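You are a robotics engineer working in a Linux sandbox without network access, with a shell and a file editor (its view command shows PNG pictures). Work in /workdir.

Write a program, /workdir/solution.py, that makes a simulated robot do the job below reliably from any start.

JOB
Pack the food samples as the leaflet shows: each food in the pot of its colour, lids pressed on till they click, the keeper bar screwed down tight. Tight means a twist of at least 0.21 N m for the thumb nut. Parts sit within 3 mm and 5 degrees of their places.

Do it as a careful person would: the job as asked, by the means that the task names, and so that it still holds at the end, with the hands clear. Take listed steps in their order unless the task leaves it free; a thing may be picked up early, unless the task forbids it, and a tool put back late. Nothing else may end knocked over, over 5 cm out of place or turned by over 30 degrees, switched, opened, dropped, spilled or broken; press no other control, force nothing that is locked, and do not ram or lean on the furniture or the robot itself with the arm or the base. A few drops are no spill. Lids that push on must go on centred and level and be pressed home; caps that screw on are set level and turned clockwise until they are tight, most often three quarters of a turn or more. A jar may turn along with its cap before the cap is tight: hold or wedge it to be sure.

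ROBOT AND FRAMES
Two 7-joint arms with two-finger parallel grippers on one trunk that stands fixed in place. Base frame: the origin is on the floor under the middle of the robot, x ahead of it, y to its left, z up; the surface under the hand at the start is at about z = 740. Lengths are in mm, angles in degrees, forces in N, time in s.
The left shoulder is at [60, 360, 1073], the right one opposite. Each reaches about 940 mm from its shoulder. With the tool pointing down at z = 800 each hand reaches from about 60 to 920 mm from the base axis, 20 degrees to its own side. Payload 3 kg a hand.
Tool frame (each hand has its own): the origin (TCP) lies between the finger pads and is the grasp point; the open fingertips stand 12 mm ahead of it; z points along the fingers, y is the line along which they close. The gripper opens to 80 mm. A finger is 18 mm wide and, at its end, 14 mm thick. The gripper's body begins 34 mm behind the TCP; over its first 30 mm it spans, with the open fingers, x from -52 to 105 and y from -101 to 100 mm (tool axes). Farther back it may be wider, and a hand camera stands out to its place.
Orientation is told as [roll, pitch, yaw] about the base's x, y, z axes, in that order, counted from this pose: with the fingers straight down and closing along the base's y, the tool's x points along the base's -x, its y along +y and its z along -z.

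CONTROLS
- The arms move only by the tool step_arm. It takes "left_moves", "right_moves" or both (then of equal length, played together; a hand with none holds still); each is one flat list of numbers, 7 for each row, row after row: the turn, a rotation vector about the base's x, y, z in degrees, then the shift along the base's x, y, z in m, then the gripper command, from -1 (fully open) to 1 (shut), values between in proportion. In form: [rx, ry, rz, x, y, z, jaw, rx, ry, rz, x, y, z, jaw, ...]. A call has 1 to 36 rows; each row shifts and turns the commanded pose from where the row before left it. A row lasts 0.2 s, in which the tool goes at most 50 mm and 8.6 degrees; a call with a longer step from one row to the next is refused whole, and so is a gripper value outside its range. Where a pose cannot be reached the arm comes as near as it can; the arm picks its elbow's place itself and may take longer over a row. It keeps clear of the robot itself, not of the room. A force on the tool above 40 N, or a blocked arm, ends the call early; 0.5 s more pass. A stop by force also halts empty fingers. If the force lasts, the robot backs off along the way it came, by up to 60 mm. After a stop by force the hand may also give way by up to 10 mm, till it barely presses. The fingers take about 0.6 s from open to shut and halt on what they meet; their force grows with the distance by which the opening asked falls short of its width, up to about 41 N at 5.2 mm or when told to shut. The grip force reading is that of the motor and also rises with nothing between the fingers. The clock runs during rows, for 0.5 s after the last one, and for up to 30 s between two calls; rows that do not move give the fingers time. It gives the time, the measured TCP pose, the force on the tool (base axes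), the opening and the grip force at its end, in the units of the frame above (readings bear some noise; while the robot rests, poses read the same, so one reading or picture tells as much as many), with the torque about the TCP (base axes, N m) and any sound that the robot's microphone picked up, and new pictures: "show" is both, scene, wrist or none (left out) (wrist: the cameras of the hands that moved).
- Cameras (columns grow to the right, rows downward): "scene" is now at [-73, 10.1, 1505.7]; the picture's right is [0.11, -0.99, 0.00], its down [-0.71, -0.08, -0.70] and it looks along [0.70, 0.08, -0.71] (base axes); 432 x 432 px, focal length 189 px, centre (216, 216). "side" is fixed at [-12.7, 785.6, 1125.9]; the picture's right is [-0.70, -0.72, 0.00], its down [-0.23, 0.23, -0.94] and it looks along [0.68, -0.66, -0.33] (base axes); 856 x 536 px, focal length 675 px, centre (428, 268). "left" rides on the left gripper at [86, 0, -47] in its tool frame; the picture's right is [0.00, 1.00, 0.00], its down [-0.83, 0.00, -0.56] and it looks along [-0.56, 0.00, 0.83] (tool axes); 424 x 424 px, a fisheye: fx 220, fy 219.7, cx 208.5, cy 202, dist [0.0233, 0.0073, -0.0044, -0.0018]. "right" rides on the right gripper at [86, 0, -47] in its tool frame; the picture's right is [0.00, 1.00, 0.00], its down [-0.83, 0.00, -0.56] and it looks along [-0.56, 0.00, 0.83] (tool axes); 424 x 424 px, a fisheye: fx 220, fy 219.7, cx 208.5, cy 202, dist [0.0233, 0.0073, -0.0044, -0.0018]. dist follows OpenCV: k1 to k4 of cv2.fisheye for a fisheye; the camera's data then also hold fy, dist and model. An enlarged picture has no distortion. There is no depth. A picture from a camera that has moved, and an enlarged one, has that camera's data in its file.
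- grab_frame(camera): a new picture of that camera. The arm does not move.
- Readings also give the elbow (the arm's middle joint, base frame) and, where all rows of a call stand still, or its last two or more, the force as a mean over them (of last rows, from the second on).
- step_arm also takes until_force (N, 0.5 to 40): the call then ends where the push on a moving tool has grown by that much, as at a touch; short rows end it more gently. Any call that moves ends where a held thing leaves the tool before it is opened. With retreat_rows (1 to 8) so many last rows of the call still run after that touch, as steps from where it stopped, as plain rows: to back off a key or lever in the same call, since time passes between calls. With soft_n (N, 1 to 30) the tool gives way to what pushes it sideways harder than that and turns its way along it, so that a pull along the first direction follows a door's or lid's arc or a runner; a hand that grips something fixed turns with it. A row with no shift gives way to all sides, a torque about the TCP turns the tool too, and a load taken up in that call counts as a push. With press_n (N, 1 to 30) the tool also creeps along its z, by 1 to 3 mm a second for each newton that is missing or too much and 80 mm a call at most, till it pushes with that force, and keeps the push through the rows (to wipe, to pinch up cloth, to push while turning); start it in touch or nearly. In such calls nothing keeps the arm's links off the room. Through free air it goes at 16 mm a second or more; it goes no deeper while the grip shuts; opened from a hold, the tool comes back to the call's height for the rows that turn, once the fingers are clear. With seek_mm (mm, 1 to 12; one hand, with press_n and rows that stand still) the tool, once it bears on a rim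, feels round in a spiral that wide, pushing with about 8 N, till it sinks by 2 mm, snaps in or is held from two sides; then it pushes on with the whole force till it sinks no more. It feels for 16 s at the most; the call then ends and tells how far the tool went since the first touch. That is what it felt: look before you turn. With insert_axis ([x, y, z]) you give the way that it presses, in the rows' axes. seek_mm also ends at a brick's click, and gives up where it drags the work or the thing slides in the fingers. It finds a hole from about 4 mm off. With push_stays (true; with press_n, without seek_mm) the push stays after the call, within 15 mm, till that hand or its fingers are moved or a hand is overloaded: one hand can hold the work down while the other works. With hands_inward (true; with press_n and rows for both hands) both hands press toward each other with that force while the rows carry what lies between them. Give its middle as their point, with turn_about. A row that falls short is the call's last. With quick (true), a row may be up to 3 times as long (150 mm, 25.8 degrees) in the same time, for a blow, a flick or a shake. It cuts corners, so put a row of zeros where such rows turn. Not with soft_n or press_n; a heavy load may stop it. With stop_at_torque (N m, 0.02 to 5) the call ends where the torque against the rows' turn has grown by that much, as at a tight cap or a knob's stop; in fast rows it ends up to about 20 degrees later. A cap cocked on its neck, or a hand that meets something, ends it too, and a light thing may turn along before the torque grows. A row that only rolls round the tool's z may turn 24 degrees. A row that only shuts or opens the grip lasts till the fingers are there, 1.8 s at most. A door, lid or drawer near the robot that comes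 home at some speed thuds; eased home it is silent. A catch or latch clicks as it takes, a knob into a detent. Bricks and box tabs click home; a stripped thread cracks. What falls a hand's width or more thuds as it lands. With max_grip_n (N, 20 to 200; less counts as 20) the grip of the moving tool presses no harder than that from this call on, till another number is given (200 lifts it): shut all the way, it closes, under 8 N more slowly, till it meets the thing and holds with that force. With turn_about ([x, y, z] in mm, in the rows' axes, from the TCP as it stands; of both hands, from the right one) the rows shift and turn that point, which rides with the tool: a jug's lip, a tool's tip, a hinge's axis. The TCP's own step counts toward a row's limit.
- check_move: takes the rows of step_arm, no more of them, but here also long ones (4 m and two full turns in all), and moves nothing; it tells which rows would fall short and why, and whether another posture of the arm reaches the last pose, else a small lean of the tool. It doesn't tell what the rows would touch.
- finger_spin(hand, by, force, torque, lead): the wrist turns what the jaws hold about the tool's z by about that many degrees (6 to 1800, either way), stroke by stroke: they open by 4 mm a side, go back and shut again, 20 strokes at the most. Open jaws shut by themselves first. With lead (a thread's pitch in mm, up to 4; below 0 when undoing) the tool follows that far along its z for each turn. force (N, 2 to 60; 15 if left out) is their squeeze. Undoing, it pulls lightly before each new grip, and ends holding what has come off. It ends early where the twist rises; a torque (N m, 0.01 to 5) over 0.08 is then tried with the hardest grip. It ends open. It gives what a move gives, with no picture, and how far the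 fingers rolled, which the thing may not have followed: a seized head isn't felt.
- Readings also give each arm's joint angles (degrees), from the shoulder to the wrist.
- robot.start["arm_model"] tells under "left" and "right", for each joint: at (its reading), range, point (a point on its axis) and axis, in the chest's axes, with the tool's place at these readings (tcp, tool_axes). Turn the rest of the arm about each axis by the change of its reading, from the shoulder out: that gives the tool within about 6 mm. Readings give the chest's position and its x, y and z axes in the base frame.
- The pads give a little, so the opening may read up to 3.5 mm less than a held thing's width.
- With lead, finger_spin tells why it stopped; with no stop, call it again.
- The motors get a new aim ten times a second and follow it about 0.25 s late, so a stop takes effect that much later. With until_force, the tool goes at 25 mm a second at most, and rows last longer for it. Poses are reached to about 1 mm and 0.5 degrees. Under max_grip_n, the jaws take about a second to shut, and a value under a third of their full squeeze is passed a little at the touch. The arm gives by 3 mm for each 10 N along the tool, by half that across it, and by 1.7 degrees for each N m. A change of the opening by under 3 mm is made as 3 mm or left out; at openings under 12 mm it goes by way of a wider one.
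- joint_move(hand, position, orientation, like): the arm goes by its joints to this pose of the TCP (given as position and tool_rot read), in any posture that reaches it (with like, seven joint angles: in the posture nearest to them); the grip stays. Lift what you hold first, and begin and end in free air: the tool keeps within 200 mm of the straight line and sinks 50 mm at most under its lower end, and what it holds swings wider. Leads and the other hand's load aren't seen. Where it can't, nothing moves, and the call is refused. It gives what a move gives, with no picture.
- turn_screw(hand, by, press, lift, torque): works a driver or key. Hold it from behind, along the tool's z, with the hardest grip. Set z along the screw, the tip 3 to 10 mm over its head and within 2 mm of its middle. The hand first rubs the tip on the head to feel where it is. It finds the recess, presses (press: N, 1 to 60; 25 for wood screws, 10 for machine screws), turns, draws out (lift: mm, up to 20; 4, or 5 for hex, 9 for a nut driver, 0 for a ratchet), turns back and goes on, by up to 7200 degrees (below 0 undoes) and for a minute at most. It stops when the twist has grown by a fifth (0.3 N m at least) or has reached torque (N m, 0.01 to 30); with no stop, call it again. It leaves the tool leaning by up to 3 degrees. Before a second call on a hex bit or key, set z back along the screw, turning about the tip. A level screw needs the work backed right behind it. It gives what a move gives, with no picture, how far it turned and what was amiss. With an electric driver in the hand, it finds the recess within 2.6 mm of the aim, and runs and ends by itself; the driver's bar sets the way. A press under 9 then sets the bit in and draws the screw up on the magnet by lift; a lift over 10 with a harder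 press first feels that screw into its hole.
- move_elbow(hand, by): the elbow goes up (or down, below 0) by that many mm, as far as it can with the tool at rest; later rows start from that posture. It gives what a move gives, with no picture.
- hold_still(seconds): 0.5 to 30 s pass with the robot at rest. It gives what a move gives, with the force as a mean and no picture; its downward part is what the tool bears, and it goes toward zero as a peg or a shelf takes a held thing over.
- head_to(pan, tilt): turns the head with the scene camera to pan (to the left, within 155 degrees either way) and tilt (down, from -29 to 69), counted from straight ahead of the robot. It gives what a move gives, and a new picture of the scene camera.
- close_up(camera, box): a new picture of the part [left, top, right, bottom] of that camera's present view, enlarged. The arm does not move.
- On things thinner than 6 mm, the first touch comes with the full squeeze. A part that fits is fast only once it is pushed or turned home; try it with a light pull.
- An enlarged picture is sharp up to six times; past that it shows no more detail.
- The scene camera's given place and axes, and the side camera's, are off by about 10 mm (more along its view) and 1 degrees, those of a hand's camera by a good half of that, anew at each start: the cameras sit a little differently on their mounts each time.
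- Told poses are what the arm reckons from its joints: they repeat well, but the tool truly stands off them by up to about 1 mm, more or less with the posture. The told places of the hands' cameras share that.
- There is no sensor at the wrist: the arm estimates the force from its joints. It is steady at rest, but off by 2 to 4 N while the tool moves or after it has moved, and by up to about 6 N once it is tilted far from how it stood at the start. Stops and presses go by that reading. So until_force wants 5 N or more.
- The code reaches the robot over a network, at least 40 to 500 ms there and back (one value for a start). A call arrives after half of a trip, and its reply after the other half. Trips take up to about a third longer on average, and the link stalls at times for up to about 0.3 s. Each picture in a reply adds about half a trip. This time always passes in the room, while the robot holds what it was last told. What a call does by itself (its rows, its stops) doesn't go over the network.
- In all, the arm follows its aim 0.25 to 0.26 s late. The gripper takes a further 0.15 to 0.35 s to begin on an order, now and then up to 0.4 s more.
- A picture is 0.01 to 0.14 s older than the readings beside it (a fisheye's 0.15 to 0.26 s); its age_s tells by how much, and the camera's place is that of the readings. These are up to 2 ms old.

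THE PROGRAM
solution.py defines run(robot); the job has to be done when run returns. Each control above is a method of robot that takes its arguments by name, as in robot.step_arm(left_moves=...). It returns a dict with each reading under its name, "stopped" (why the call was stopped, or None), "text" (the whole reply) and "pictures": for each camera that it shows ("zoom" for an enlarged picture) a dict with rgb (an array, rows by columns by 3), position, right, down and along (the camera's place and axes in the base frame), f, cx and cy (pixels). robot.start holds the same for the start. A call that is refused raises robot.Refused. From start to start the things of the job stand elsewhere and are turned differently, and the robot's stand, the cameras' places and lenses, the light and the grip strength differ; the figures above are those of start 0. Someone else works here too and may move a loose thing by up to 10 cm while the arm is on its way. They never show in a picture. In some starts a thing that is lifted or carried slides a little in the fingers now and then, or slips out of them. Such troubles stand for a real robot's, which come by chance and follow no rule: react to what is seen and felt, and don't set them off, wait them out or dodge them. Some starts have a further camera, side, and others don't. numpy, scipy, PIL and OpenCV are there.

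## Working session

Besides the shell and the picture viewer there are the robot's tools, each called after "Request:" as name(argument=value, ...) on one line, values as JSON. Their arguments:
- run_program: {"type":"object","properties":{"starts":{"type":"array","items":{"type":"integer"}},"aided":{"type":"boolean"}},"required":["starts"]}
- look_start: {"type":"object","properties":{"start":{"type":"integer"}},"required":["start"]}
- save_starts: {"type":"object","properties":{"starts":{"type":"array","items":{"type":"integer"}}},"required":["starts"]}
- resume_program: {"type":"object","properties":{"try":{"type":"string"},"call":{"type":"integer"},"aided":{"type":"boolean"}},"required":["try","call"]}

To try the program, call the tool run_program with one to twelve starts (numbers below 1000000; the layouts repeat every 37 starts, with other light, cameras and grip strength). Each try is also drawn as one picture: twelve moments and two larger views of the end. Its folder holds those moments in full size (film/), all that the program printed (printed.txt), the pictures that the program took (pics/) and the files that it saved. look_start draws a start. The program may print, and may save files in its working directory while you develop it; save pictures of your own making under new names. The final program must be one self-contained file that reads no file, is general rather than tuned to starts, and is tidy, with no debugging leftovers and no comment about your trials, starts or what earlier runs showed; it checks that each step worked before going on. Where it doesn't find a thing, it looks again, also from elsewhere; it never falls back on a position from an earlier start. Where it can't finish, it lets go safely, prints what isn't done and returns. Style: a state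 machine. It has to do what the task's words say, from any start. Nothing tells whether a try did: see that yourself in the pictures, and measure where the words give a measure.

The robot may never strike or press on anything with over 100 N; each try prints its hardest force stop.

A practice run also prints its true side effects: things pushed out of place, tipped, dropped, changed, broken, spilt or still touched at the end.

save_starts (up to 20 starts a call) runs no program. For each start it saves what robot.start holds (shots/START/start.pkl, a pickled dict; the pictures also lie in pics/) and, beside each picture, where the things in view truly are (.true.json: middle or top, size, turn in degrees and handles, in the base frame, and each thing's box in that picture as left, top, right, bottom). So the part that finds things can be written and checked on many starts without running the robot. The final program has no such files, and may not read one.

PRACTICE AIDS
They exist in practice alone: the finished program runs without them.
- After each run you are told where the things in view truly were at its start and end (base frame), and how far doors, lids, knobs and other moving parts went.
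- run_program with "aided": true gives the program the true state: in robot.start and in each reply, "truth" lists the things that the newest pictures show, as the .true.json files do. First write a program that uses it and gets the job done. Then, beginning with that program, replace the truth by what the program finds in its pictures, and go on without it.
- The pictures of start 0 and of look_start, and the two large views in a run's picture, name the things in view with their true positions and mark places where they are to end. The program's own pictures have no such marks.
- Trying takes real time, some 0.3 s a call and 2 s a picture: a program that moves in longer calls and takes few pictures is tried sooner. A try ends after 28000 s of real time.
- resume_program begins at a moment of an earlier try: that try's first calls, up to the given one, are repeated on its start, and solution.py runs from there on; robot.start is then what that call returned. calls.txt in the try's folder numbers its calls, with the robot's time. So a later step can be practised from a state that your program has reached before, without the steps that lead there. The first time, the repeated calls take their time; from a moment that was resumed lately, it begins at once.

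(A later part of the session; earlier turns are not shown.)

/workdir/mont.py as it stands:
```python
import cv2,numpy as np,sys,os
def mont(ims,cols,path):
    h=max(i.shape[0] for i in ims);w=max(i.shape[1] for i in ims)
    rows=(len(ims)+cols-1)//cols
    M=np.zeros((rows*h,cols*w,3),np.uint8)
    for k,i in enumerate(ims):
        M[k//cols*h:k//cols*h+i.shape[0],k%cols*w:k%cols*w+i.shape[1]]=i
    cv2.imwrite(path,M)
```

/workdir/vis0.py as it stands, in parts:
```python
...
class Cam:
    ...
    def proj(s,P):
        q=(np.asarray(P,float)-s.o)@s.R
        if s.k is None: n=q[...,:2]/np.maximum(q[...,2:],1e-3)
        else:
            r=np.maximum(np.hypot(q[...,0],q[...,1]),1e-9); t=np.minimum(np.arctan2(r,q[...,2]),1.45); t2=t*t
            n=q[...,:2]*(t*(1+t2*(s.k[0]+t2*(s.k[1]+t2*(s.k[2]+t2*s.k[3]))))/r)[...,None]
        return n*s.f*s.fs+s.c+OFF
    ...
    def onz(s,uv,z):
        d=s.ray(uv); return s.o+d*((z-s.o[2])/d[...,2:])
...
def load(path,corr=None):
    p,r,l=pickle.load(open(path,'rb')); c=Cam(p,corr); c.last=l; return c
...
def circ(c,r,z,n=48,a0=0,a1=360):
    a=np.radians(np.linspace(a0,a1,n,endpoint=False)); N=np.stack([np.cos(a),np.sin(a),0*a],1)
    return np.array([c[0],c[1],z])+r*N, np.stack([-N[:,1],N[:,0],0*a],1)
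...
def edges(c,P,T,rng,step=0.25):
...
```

View /workdir/v.png

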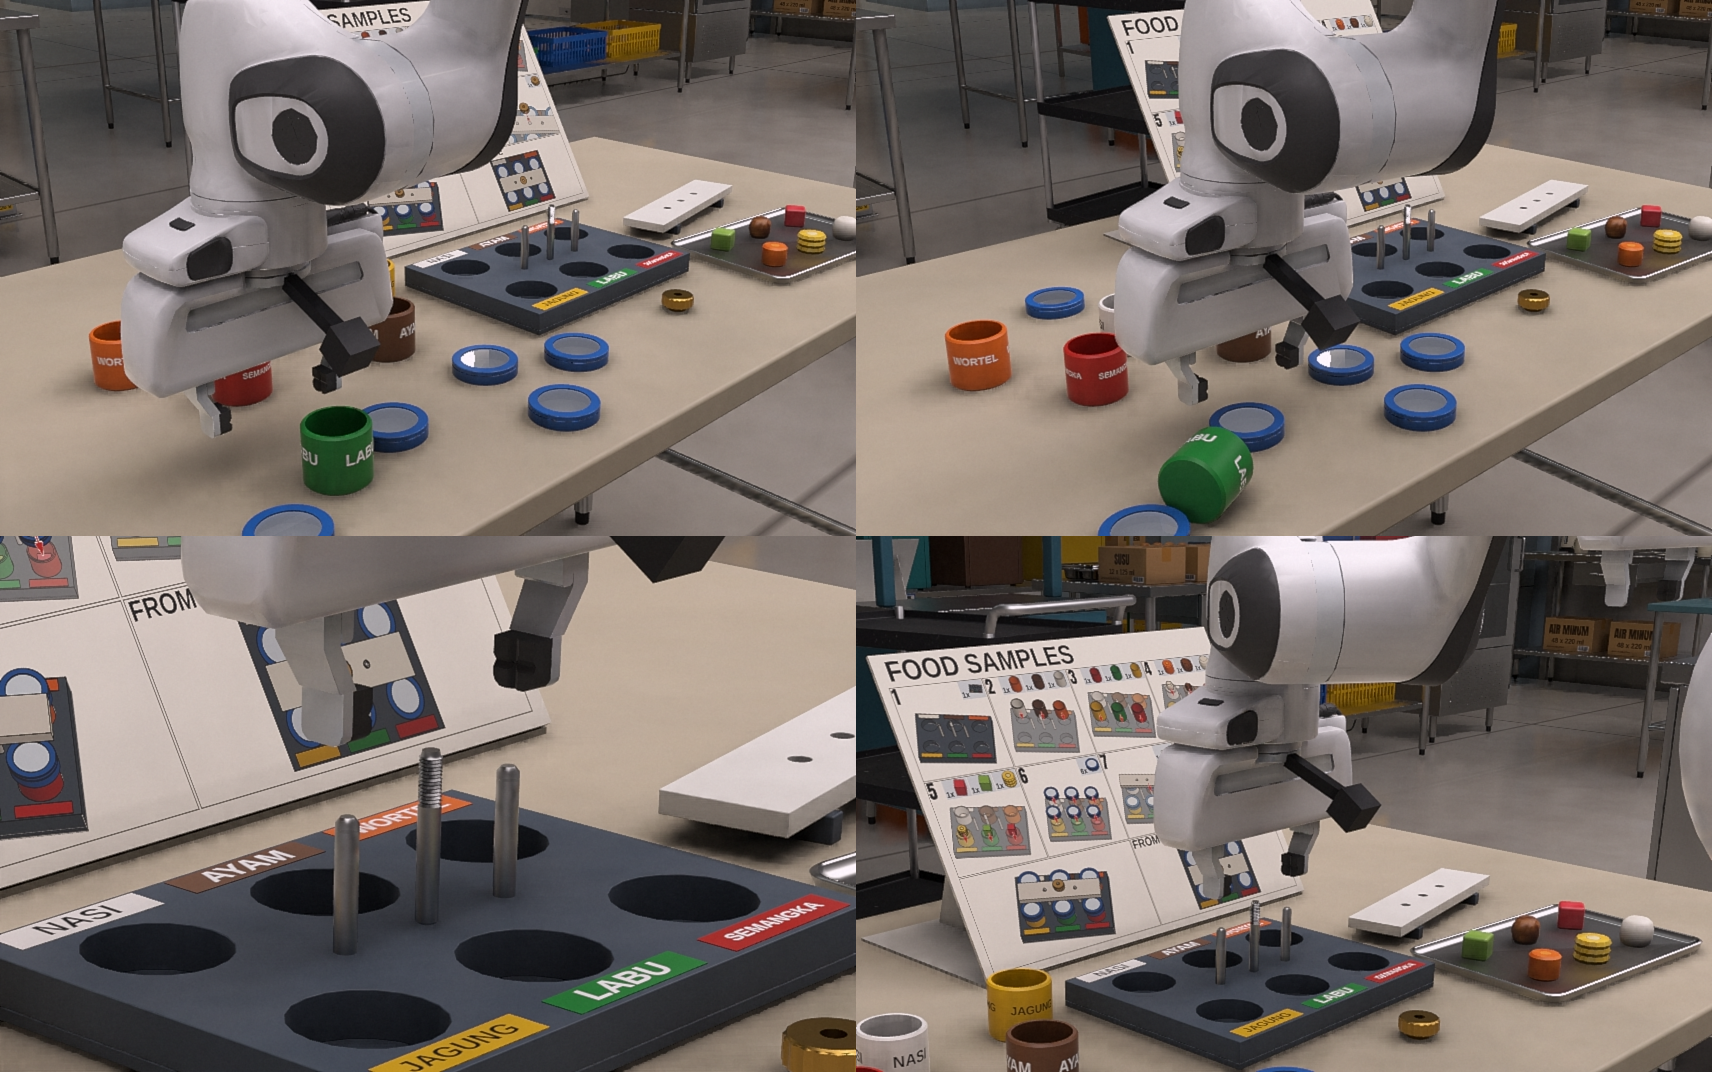

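View /workdir/v2.png

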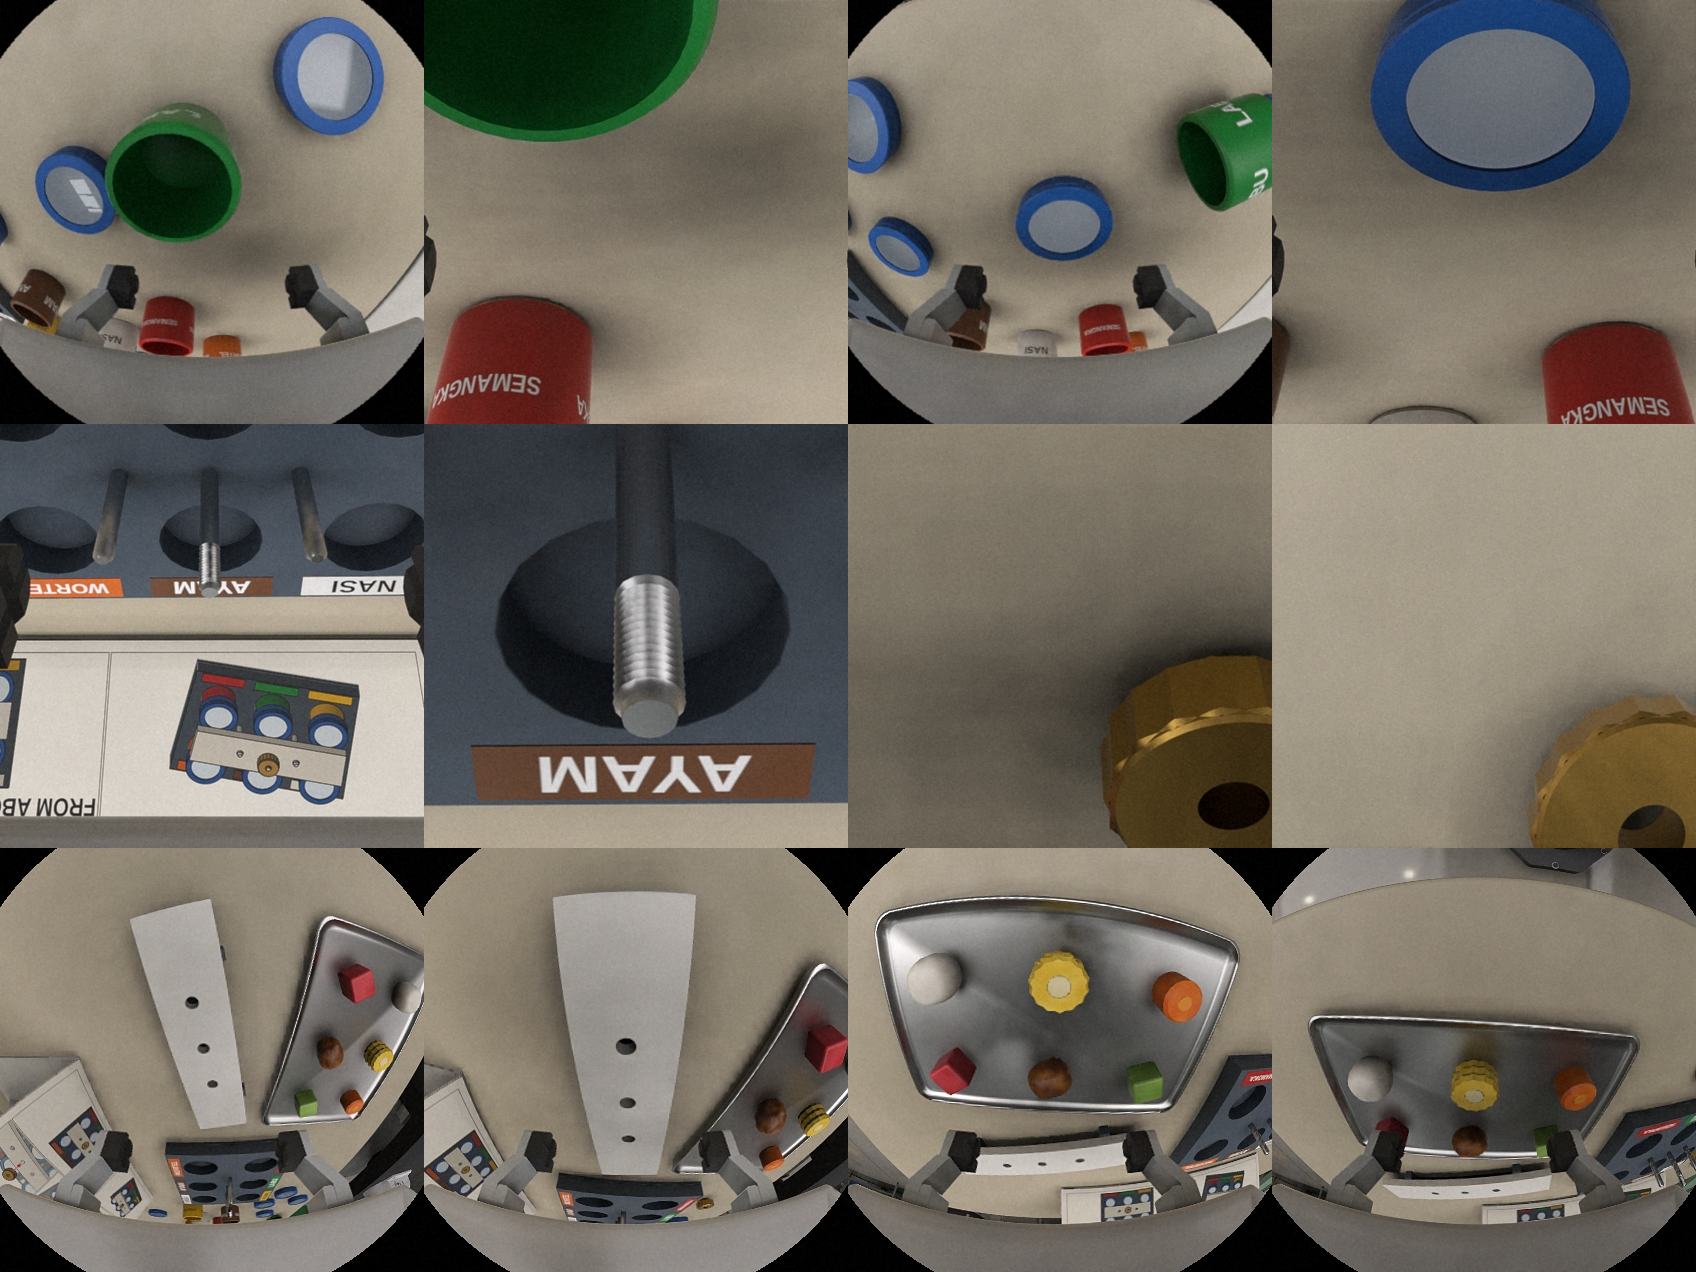

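```bash
cd /workdir; grep -v "'position'" runs/005_start0/printed.txt | head -26; python3 -c "
from mont import *
d='runs/005_start0/'
ims=[cv2.imread(d+n+'.png') for n in ['o0','o1','o3','o4','o5','o7','n0','n1']]
mont(ims,4,'v.png')
"
```

```text
2.0 left [562.5, 432.8, 900.1] [-0.1, -0.1, -0.1] F [-1.4, 0.1, 0.6] gap 80.1 0.1 None
2.9 left [562.9, 433.7, 830.2] [0.0, -0.1, 0.0] F [-0.7, 0.4, 0.6] gap 80.1 0.1 None
4.9 left [600.3, 433.1, 839.0] [0.0, 0.1, 0.0] F [-1.8, 1.9, -2.1] gap 80.1 0.1 None
7.2 left [563.4, 431.9, 792.2] [0.0, 0.4, 0.0] F [-1.0, 1.2, -1.8] gap 80.1 0.0 None
10.8 left [563.3, 433.6, 829.9] [0.0, -0.1, -60.1] F [-0.3, 0.1, -2.2] gap 80.1 0.0 None
14.2 left [533.3, 348.9, 830.2] [0.0, -0.2, -0.1] F [-0.1, 0.5, -1.3] gap 80.1 0.0 None
16.5 left [531.8, 348.8, 797.3] [0.2, -0.1, 0.2] F [-1.7, 0.2, 3.0] gap 79.8 0.1 stopped in row 1 (left hand): the force on the tool passed its limit at 52 N (the readings are from after the stop); the commanded pose is now the measured one
18.6 left [541.1, 346.9, 791.4] [1.5, -0.6, -0.3] F [-0.2, 1.2, -1.9] gap 80.1 0.1 stopped in row 1 (left hand): the force on the tool passed its limit at 56 N (the readings are from after the stop); the commanded pose is now the measured one
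21.0 left [570.2, 348.8, 830.2] [0.1, 0.1, 0.3] F [-2.2, 0.2, -1.5] gap 80.1 0.1 None
25.2 left [533.1, 349.1, 830.0] [0.0, 0.2, -90.2] F [-1.8, 0.8, -0.7] gap 80.1 0.0 None
30.1 left [600.9, 8.5, 881.2] [-0.2, 0.2, -0.2] F [-0.7, -0.8, -1.3] gap 80.1 0.0 None
33.4 left [674.9, 6.3, 850.1] [0.0, -0.1, 0.3] F [-0.2, -0.1, -1.4] gap 80.1 0.2 None
37.2 left [516.0, -43.1, 849.2] [-0.1, -0.3, -0.1] F [-1.0, 0.4, -0.2] gap 80.1 0.0 None
38.9 left [514.4, -42.8, 790.7] [0.2, 0.1, -0.1] F [-1.4, -0.5, -1.7] gap 80.1 0.0 None
41.2 left [579.7, -43.1, 819.8] [-0.2, 0.2, -0.1] F [-0.5, 0.9, -0.3] gap 80.1 0.2 None
43.7 left [580.0, -43.2, 950.9] [-0.1, 0.1, 0.0] F [0.3, -0.8, -2.0] gap 80.1 0.1 None
46.1 left [550.0, 350.3, 1000.0] [-0.2, 0.1, -0.1] F [-2.4, -0.1, -1.6] gap 40.0 0.1 None
49.8 right [714.2, -291.2, 900.7] [0.0, 0.0, 0.0] F [-1.9, -0.3, 0.5] gap 80.1 0.1 None
53.5 right [714.4, -291.4, 860.0] [0.2, 0.2, 90.0] F [-3.3, 0.3, 1.9] gap 80.1 0.1 None
55.7 right [714.3, -290.4, 799.7] [-0.2, -0.3, 100.9] F [-1.4, 1.7, 0.8] gap 80.1 0.0 None
60.1 right [714.1, -290.6, 898.8] [-0.1, 0.0, -0.1] F [-1.0, 2.5, -1.4] gap 80.1 0.1 None
62.4 right [599.1, -280.0, 900.4] [-0.1, -0.3, 0.1] F [-2.3, 0.0, -0.2] gap 80.1 0.0 None
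64.6 right [589.5, -279.6, 820.1] [-0.1, 0.0, 0.2] F [-0.9, 0.2, -1.2] gap 80.1 0.0 None
66.8 right [523.1, -275.1, 809.3] [0.4, -0.1, 0.0] F [-1.1, 0.4, -1.4] gap 80.1 0.0 None
```

View /workdir/v.png

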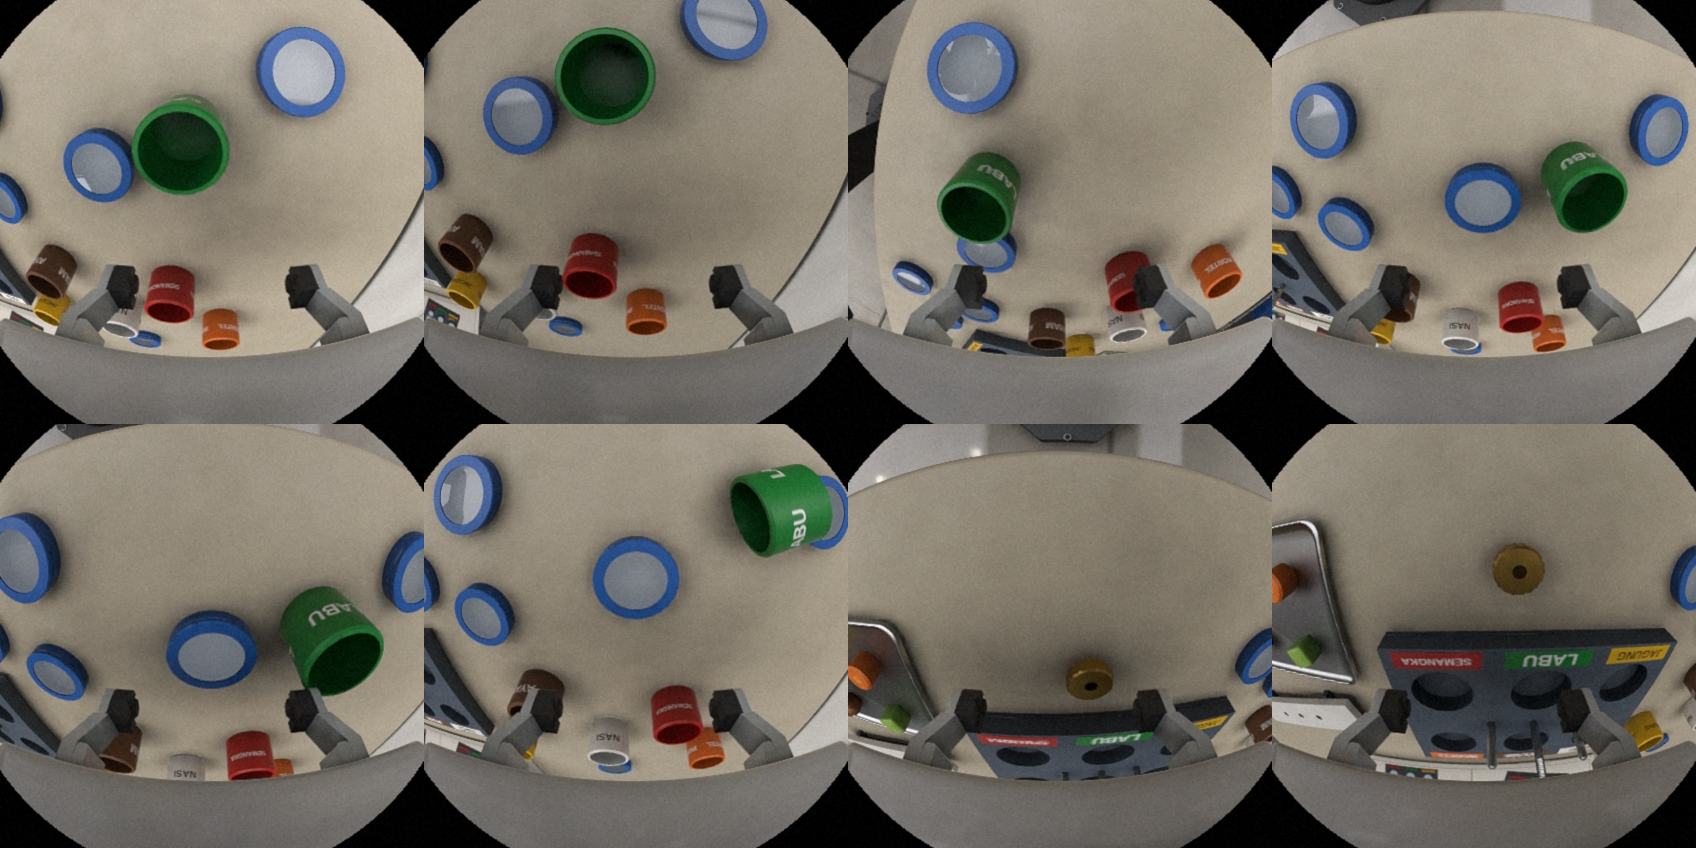

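```bash
cd /workdir; cat > meas.py <<'E'
from vis0 import *
from mont import mont
np.set_printoptions(suppress=True,linewidth=200)
CL=[-1.56,-1.67,-10.62,0.05,0.32,-0.24,0.1]; CR=[3.76,-12.69,-12.59,-.54,.37,.18,.35]
d='runs/005_start0/'
def fit(cams,mod,x,rngs=(6,4,2,1.5,1.5),name='',thr=6):
    x=np.array(x,float)
    for rng in rngs:
        obs=[edges(c,*mod(x,c),rng) for c in cams]
        f=lambda y:np.concatenate([(((c.proj(mod(y,c)[0])-o[0])*o[1]).sum(1))[o[2]>thr] for c,o in zip(cams,obs)])
        r=least_squares(f,x,loss='cauchy',f_scale=rng/4);x=r.x
    print(name,x.round(2),np.median(abs(r.fun)).round(2))
    for c in cams:
        uv=c.proj(mod(x,c)[0]); m=uv.mean(0); h=max(np.ptp(uv,axis=0).max()*.7,20); s=300/(2*h)
        im=cv2.warpAffine(c.rgb[...,::-1],np.array([[s,0,150-s*m[0]],[0,s,150-s*m[1]]]),(300,300),flags=cv2.INTER_CUBIC)
        for p in (uv-m)*s+150: cv2.circle(im,tuple(int(round(v*8)) for v in p),6,(0,0,255),-1,shift=3)
        IMS.append(im)
    return x
IMS=[]
if __name__=='__main__':
    pc=[load(d+f'o{k}.pkl',CL) for k in range(5)]
    p0=pc[1].onz(np.array([181,75.]),785); print(p0)
    fit(pc,lambda x,c:circ(x[:2],x[2],x[3]),[*p0[:2],21.7,785],name='pot inner')
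    def far(x,c,r,z,span=200,flip=0):
        a=np.degrees(np.arctan2(x[1]-c.o[1],x[0]-c.o[0]))+flip; return circ(x[:2],r,z,32,a-span/2,a+span/2)
    fit(pc,lambda x,c:far(x,c,x[2],x[3],170),[*p0[:2],24.5,784],rngs=(3,2,1.5),name='pot outer')
    lc=[load(d+f'o{k}.pkl',CL) for k in (3,4,5,6,7,8)]
    fit(lc[1:],lambda x,c:far(x,c,x[2],x[3],170),[533,349,28.5,753],name='lid outer')
    fit(lc[1:],lambda x,c:far(x,c,x[2],x[3],160,180),[533,349,21,753],name='lid inner near')
    fit(lc[1:],lambda x,c:far(x,c,x[2],x[3],160),[533,349,21,752],name='lid inner far')
    fit(lc[1:],lambda x,c:far(x,c,x[2],x[3],100,180),[533,349,28.5,740],rngs=(2,1.5,1.5),name='lid bottom')
    nc=[load(d+f'n{k}.pkl',CL) for k in (0,1)]+[load('runs/004_start0/nut0.pkl',CL),load('runs/004_start0/left_c4.pkl',CL),load('runs/004_start0/left_c7.pkl',CL)]
    p0=nc[1].onz(np.array([247,147.]),752); print(p0)
    fit(nc,lambda x,c:circ(x[:2],x[2],x[3],24),[*p0[:2],4,753],rngs=(4,3,2,1.5),name='nut hole')
    fit(nc,lambda x,c:far(x,c,x[2],x[3],170),[*p0[:2],15,752],rngs=(4,3,2,1.5),name='nut outer')
    bc=[load(d+f'b{k}.pkl',CR) for k in (0,1,2)]
    def holes(x,c):
        a=np.radians(x[2]); L=[circ((x[0]+i*x[3]*np.cos(a),x[1]+i*x[3]*np.sin(a)),x[4] if i else x[5],x[6],20) for i in (-1,0,1)]
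        return np.concatenate([l[0] for l in L]),np.concatenate([l[1] for l in L])
    fit(bc,holes,[714,-291,-79,41,4.5,4.5,762],rngs=(4,3,2,1.5),name='bar holes')
    mont(IMS,7,'v.png')
E
python3 meas.py
```

```text
[510.22206583 417.6220295  785.        ]
pot inner [510.97 416.59  21.4  784.59] 0.2
pot outer [511.03 416.57  24.86 783.17] 0.23
lid outer [533.59 348.77  28.67 752.  ] 0.15
lid inner near [533.66 348.74  20.98 752.5 ] 0.16
lid inner far [533.72 348.75  20.99 751.46] 0.12
lid bottom [533.69 348.76  28.42 739.56] 0.14
[531.45766065 -22.10517221 752.        ]
nut hole [530.7  -22.8    3.96 755.92] 0.3
nut outer [530.84 -22.6   14.96 755.17] 0.33
bar holes [ 714.41 -291.82  -78.97   40.93    4.75    4.74  761.9 ] 0.15
```

View /workdir/v.png

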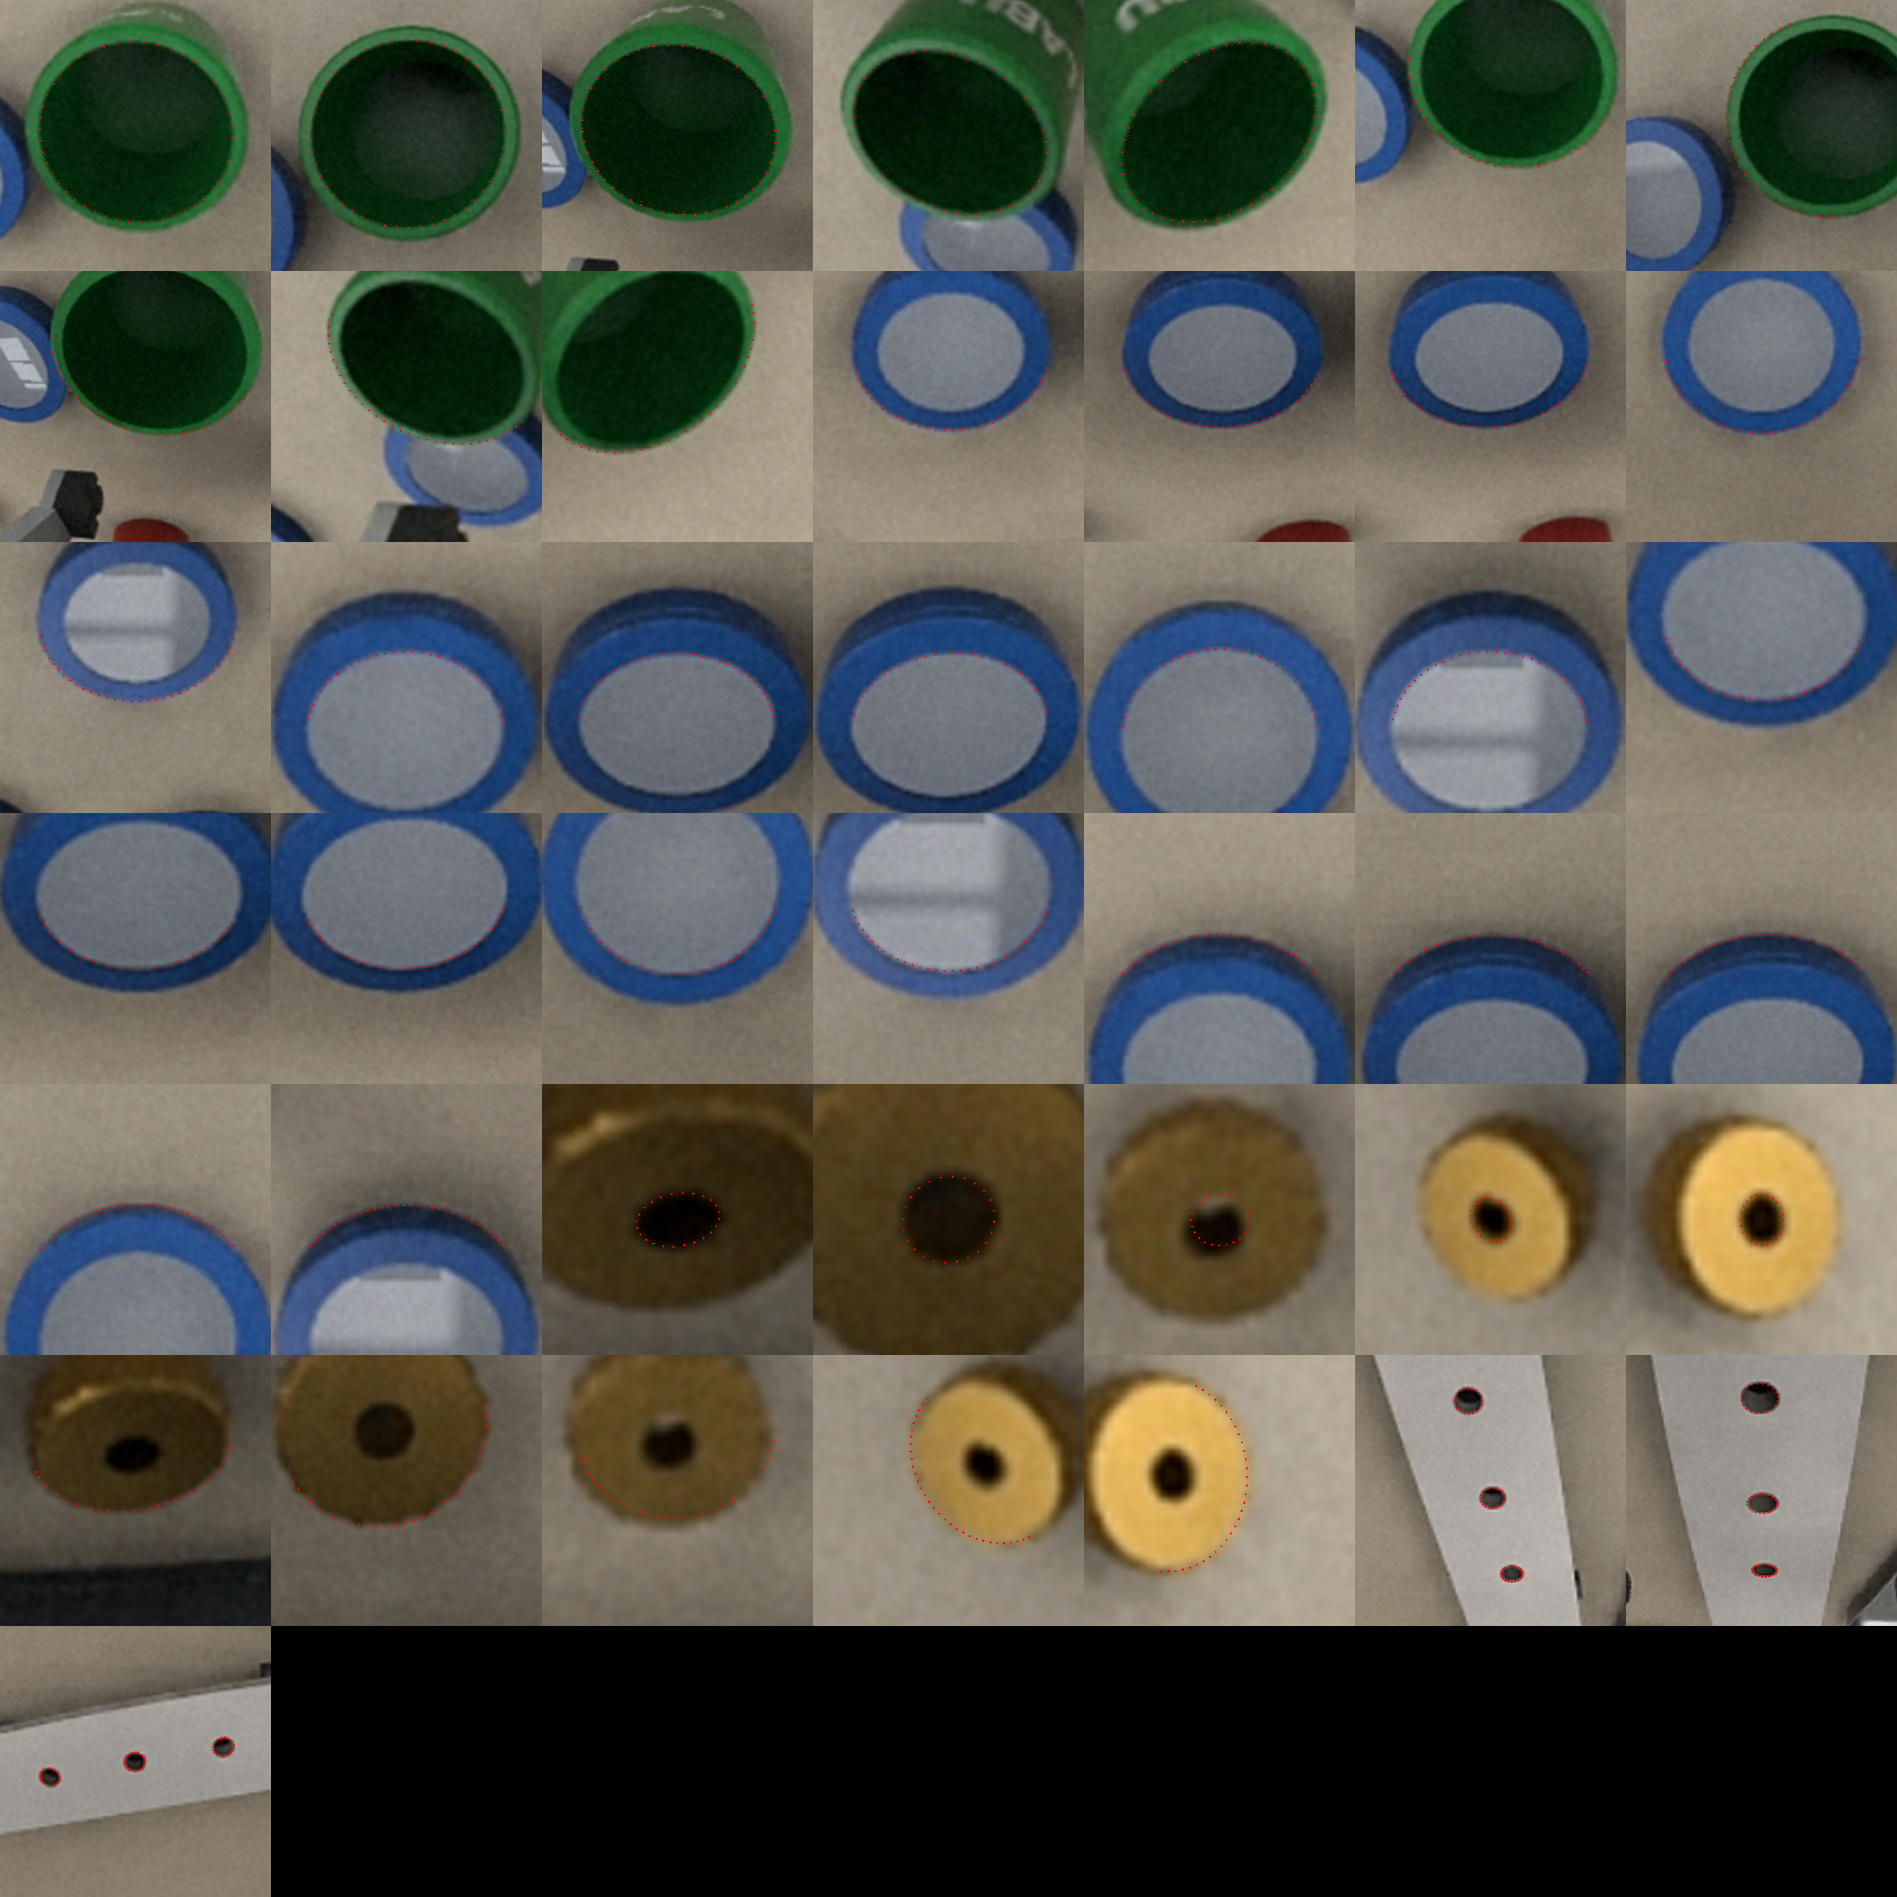

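```bash
cd /workdir; cat > lib1.py <<'E'
import numpy as np, cv2, pickle
from scipy.spatial.transform import Rotation as Rot
R0=np.diag([-1.,1.,-1.])
def rpy2R(a): return Rot.from_euler('xyz',a,degrees=True).as_matrix()@R0
class B:
    def __init__(s,robot):
        s.r=robot; s.last=robot.start; s.jaw={h:1-s.last[h+'_finger_gap']/40 if s.last[h+'_grasp_force']<5 else 1 for h in('left','right')}
        s.jaw={h:max(-1,v) for h,v in s.jaw.items()}
        s.cmd={h:s.pose(h) for h in ('left','right')}
    def pose(s,h): return np.array(s.last[h+'_position'],float), rpy2R(s.last[h+'_tool_rot'])
    def go(s,h,p=None,rpy=None,gap=None,step=45,still=1,d=None,**k):
        if gap is not None: s.jaw[h]=1-gap/40
        p0,Ra=s.cmd[h]; R=Ra if rpy is None else rpy2R(rpy)
        p=p0+(0 if d is None else np.array(d)) if p is None else np.array(p,float)
        d=p-p0; w=Rot.from_matrix(R@Ra.T).as_rotvec(degrees=True)
        n=int(max(1,np.ceil(np.linalg.norm(d)/step),np.ceil(np.linalg.norm(w)/8)))
        rows=[list(w/n)+list(d/n/1000)+[s.jaw[h]]]*n+[[0]*6+[s.jaw[h]]]*still
        s.last=s.r.step_arm(**{h+'_moves':[float(x) for r in rows for x in r]},**k)
        s.cmd[h]=(p,R)
        if s.last['stopped'] or 'press_n' in k: s.cmd[h]=s.pose(h)
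        s.show(h); return s.last
    def fine(s,h,p,rpy=None):
        s.go(h,p,rpy)
        for i in range(3):
            e=np.array(p)-s.pose(h)[0]
            if np.linalg.norm(e[:2])<.35: break
            s.go(h,d=e*[.8,.8,0])
    def show(s,h):
        l=s.last; ex=[t for t in l['text'].split('\n') if not t.startswith(('time','left_','right_','chest','head','left joints','right joints'))]
        print(l['time'],h[0],l[h+'_position'],l[h+'_tool_rot'],'F',l[h+'_wrist_force'],'gap',l[h+'_finger_gap'],l[h+'_grasp_force'],*ex)
    def snap(s,cam,name,box=None):
        r=s.r.grab_frame(camera=cam) if box is None else s.r.close_up(camera=cam,box=box)
        p=list(r['pictures'].values())[0]
        pickle.dump((p,{k:v for k,v in r.items() if k!='pictures'},{k:v for k,v in s.last.items() if k!='pictures'}),open(name+'.pkl','wb'))
        cv2.imwrite(name+'.png',p['rgb'][...,::-1]); s.T={t['name']:t for t in r.get('truth',[])}
        return p
def well(i,j,z):
    a=np.radians(-88.95); return np.array([675+82*i*np.cos(a)-46*j*np.sin(a),6.45+82*i*np.sin(a)+46*j*np.cos(a),z])
E
cat lib1.py > solution.py; cat >> solution.py <<'E'
def run(robot):
    b=B(robot); h='left'
    for n,(i,j) in (('orange',(1,1)),('brown',(0,1)),('green',(0,-1))):
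        b.snap(h,'t'); c=np.array(b.T[n+' sample pot']['centre'])
        b.go(h,[c[0],c[1],900],[0,0,0],gap=70); b.go(h,[c[0],c[1],830]); b.snap(h,'t'); c=np.array(b.T[n+' sample pot']['centre']); print(n,c)
        b.go(h,[c[0],c[1],815]); b.go(h,[c[0],c[1],782],step=15); b.go(h,gap=0,max_grip_n=25); b.snap(h,n+'_g')
        b.go(h,d=[0,0,110]); b.go(h,well(i,j,892)); b.fine(h,well(i,j,812)); b.snap(h,n+'_h'); 
        b.go(h,d=[0,0,-35],step=3,until_force=8,still=0); b.snap(h,n+'_p'); b.go(h,gap=58); b.go(h,d=[0,0,100]); b.snap(h,n+'_a'); print(b.T[n+' sample pot'])
    b.go(h,[600,350,950],gap=80)
    h='right'
    for n,(i,j),g in (('carrot round',(1,1),20),('chicken bite',(0,1),20),('chayote cube',(0,-1),41)):
        b.snap(h,'t'); c=np.array(b.T[n]['centre']); y=b.T[n]['yaw']+90
        b.go(h,[c[0],c[1],900],[0,0,y],gap=50); b.go(h,[c[0],c[1],810]); b.snap(h,'t'); c=np.array(b.T[n]['centre']); print(n,c)
        b.go(h,[c[0],c[1],800]);b.go(h,[c[0],c[1],766],step=15); b.go(h,gap=0,max_grip_n=g); w=b.last['right_finger_gap']; b.snap(h,n[:4]+'_g')
        b.go(h,d=[0,0,110]); b.go(h,well(i,j,876),[0,0,1]); b.fine(h,well(i,j,825)); b.snap(h,n[:4]+'_h'); 
        b.go(h,d=[0,0,-30],step=3,until_force=6,still=0); b.snap(h,n[:4]+'_p'); b.snap('side',n[:4]+'_s',[400,190,560,300]); b.go(h,d=[0,0,2]); b.go(h,gap=w+8); b.go(h,d=[70,0,70]); b.snap(h,n[:4]+'_a'); print(b.T[n])
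    b.go(h,[600,-300,950],gap=80)
E
```

```text
(no output)
```

Request:
run_program(starts=[0], aided=true)

```text
start 0: the program ran to its end; ended at 133 s after 119 calls; force stops 1, the hardest at 40 N; side effects: keep food4 broken; picture: runs/006_start0/film.png
truly, at the start (base frame, mm): sample carrier middle [675.0, 7.0, 782.0], turned -89.0 degrees; white sample pot middle [735.0, 320.0, 762.0], turned -91.0 degrees; rice ball middle [517.0, -347.0, 756.0], turned -81.0 degrees; brown sample pot middle [652.0, 252.0, 762.0], turned -66.0 degrees; chicken bite middle [592.0, -281.0, 755.0], turned -67.0 degrees; orange sample pot middle [766.0, 449.0, 762.0], turned -122.0 degrees; carrot round middle [529.0, -203.0, 755.0], turned -95.0 degrees; yellow sample pot middle [750.0, 193.0, 762.0], turned 139.0 degrees; small corn round middle [523.0, -275.0, 754.0], turned -88.0 degrees; green sample pot middle [563.0, 433.0, 762.0], turned -75.0 degrees; chayote cube middle [598.0, -209.0, 755.0], turned -74.0 degrees; red sample pot middle [672.0, 392.0, 762.0], turned -73.0 degrees; watermelon cube middle [587.0, -353.0, 755.0], turned -60.0 degrees; keeper bar middle [714.0, -291.0, 757.0], turned -79.0 degrees; pot lid middle [467.0, 489.0, 747.0], turned 43.0 degrees; pot lid middle [533.0, 349.0, 747.0], turned -71.0 degrees
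truly, at the end (base frame, mm): sample carrier middle [675.0, 7.0, 782.0], turned -89.0 degrees; white sample pot middle [735.0, 320.0, 762.0], turned -91.0 degrees; rice ball middle [517.0, -347.0, 756.0], turned -81.0 degrees; brown sample pot middle [722.0, 8.0, 769.0], turned -66.0 degrees; chicken bite middle [721.0, 8.0, 762.0], turned -89.0 degrees; orange sample pot middle [723.0, -74.0, 769.0], turned -123.0 degrees; carrot round middle [722.0, -74.0, 762.0], turned -89.0 degrees; yellow sample pot middle [750.0, 193.0, 762.0], turned 139.0 degrees; small corn round middle [523.0, -275.0, 754.0], turned -88.0 degrees; green sample pot middle [628.0, 7.0, 769.0], turned -75.0 degrees; chayote cube middle [632.0, 11.0, 762.0], turned -88.0 degrees; red sample pot middle [672.0, 392.0, 762.0], turned -73.0 degrees; watermelon cube middle [587.0, -353.0, 755.0], turned -60.0 degrees; keeper bar middle [714.0, -291.0, 757.0], turned -79.0 degrees; pot lid middle [467.0, 489.0, 747.0], turned 43.0 degrees; pot lid middle [533.0, 349.0, 747.0], turned -71.0 degrees
by as much as was asked; the commanded pose now lies on the row's line, as far along as the tool got
107.0 r [720.5, 7.7, 806.4] [-0.2, 0.0, 1.2] F [-1.1, 0.2, -1.5] gap 27.7 18.0
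108.4 r [720.5, 7.7, 806.4] [-0.2, 0.0, 1.2] F [-1.1, 0.4, -1.3] gap 35.8 0.1
109.7 r [778.8, 7.4, 864.5] [-0.1, -0.1, 1.2] F [-2.4, 1.4, -0.3] gap 35.8 0.1 right hand out of reach, approached as far as the arm can: row 3 (row 3: the arm is stretched; short by 17.0 mm and 0.0 degrees)
{'name': 'chicken bite', 'centre': [721.0, 8.0, 762.0], 'size': [31.0, 25.0, 23.0], 'yaw': -89.0, 'tilt': 0, 'foot_top_z': [751.0, 774.0]}
113.5 r [585.2, -208.0, 888.1] [0.0, 0.1, 16.0] F [-1.0, 1.0, 0.6] gap 49.8 0.1
115.4 r [584.5, -209.8, 797.9] [0.0, 0.0, 16.0] F [0.0, 1.7, -0.2] gap 49.8 0.0
chayote cube [ 598. -209.  755.]
116.5 r [585.0, -208.9, 788.0] [0.0, 0.0, 16.0] F [-0.3, 0.6, -0.2] gap 49.8 0.0
117.9 r [584.8, -209.2, 756.3] [0.0, 0.0, 16.0] F [-0.6, 0.8, 0.2] gap 49.8 0.0 stops so far: 1, the hardest at 40 N stopped in row 4 (right hand): the force on the tool passed its limit at 40 N (the readings are from after the stop); the commanded pose is now the measured one
119.5 r [585.1, -209.0, 757.3] [0.0, 0.0, 16.0] F [-0.6, 1.9, 2.4] gap 16.0 40.8 stops so far: 1, the hardest at 40 N
121.0 r [584.5, -209.5, 866.5] [0.0, 0.0, 16.0] F [-1.6, 1.8, -0.5] gap 15.4 40.5 stops so far: 1, the hardest at 40 N
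122.9 r [628.6, 6.1, 875.5] [0.0, 0.0, 1.1] F [-2.4, 0.9, -0.8] gap 15.4 41.4 stops so far: 1, the hardest at 40 N
124.1 r [629.0, 5.8, 825.1] [0.0, -0.1, 1.1] F [-1.5, 1.6, 0.9] gap 15.4 41.1 stops so far: 1, the hardest at 40 N
126.7 r [629.1, 5.7, 804.9] [0.0, -0.1, 1.1] F [-2.2, 1.6, 1.1] gap 15.4 41.0 stops so far: 1, the hardest at 40 N stopped in row 9 (right hand): the force on the tool changed by as much as was asked; the commanded pose now lies on the row's line, as far along as the tool got
128.0 r [629.1, 5.7, 807.1] [0.0, 0.0, 1.1] F [-0.8, 2.0, -1.2] gap 15.4 40.8 stops so far: 1, the hardest at 40 N
129.3 r [629.1, 5.7, 807.1] [0.0, 0.0, 1.1] F [-0.7, 2.1, -0.9] gap 24.4 0.1 stops so far: 1, the hardest at 40 N
130.7 r [698.4, 5.8, 876.4] [0.0, 0.0, 1.1] F [-3.4, 0.8, 0.4] gap 24.4 0.1 stops so far: 1, the hardest at 40 N
{'name': 'chayote cube', 'centre': [632.0, 11.0, 762.0], 'size': [24.0, 23.0, 22.0], 'yaw': -88.0, 'tilt': 90, 'foot_top_z': [751.0, 774.0]}
133.4 r [599.7, -299.7, 949.6] [0.0, 0.2, 1.1] F [-1.8, 1.9, 0.5] gap 79.8 0.0 stops so far: 1, the hardest at 40 N
```

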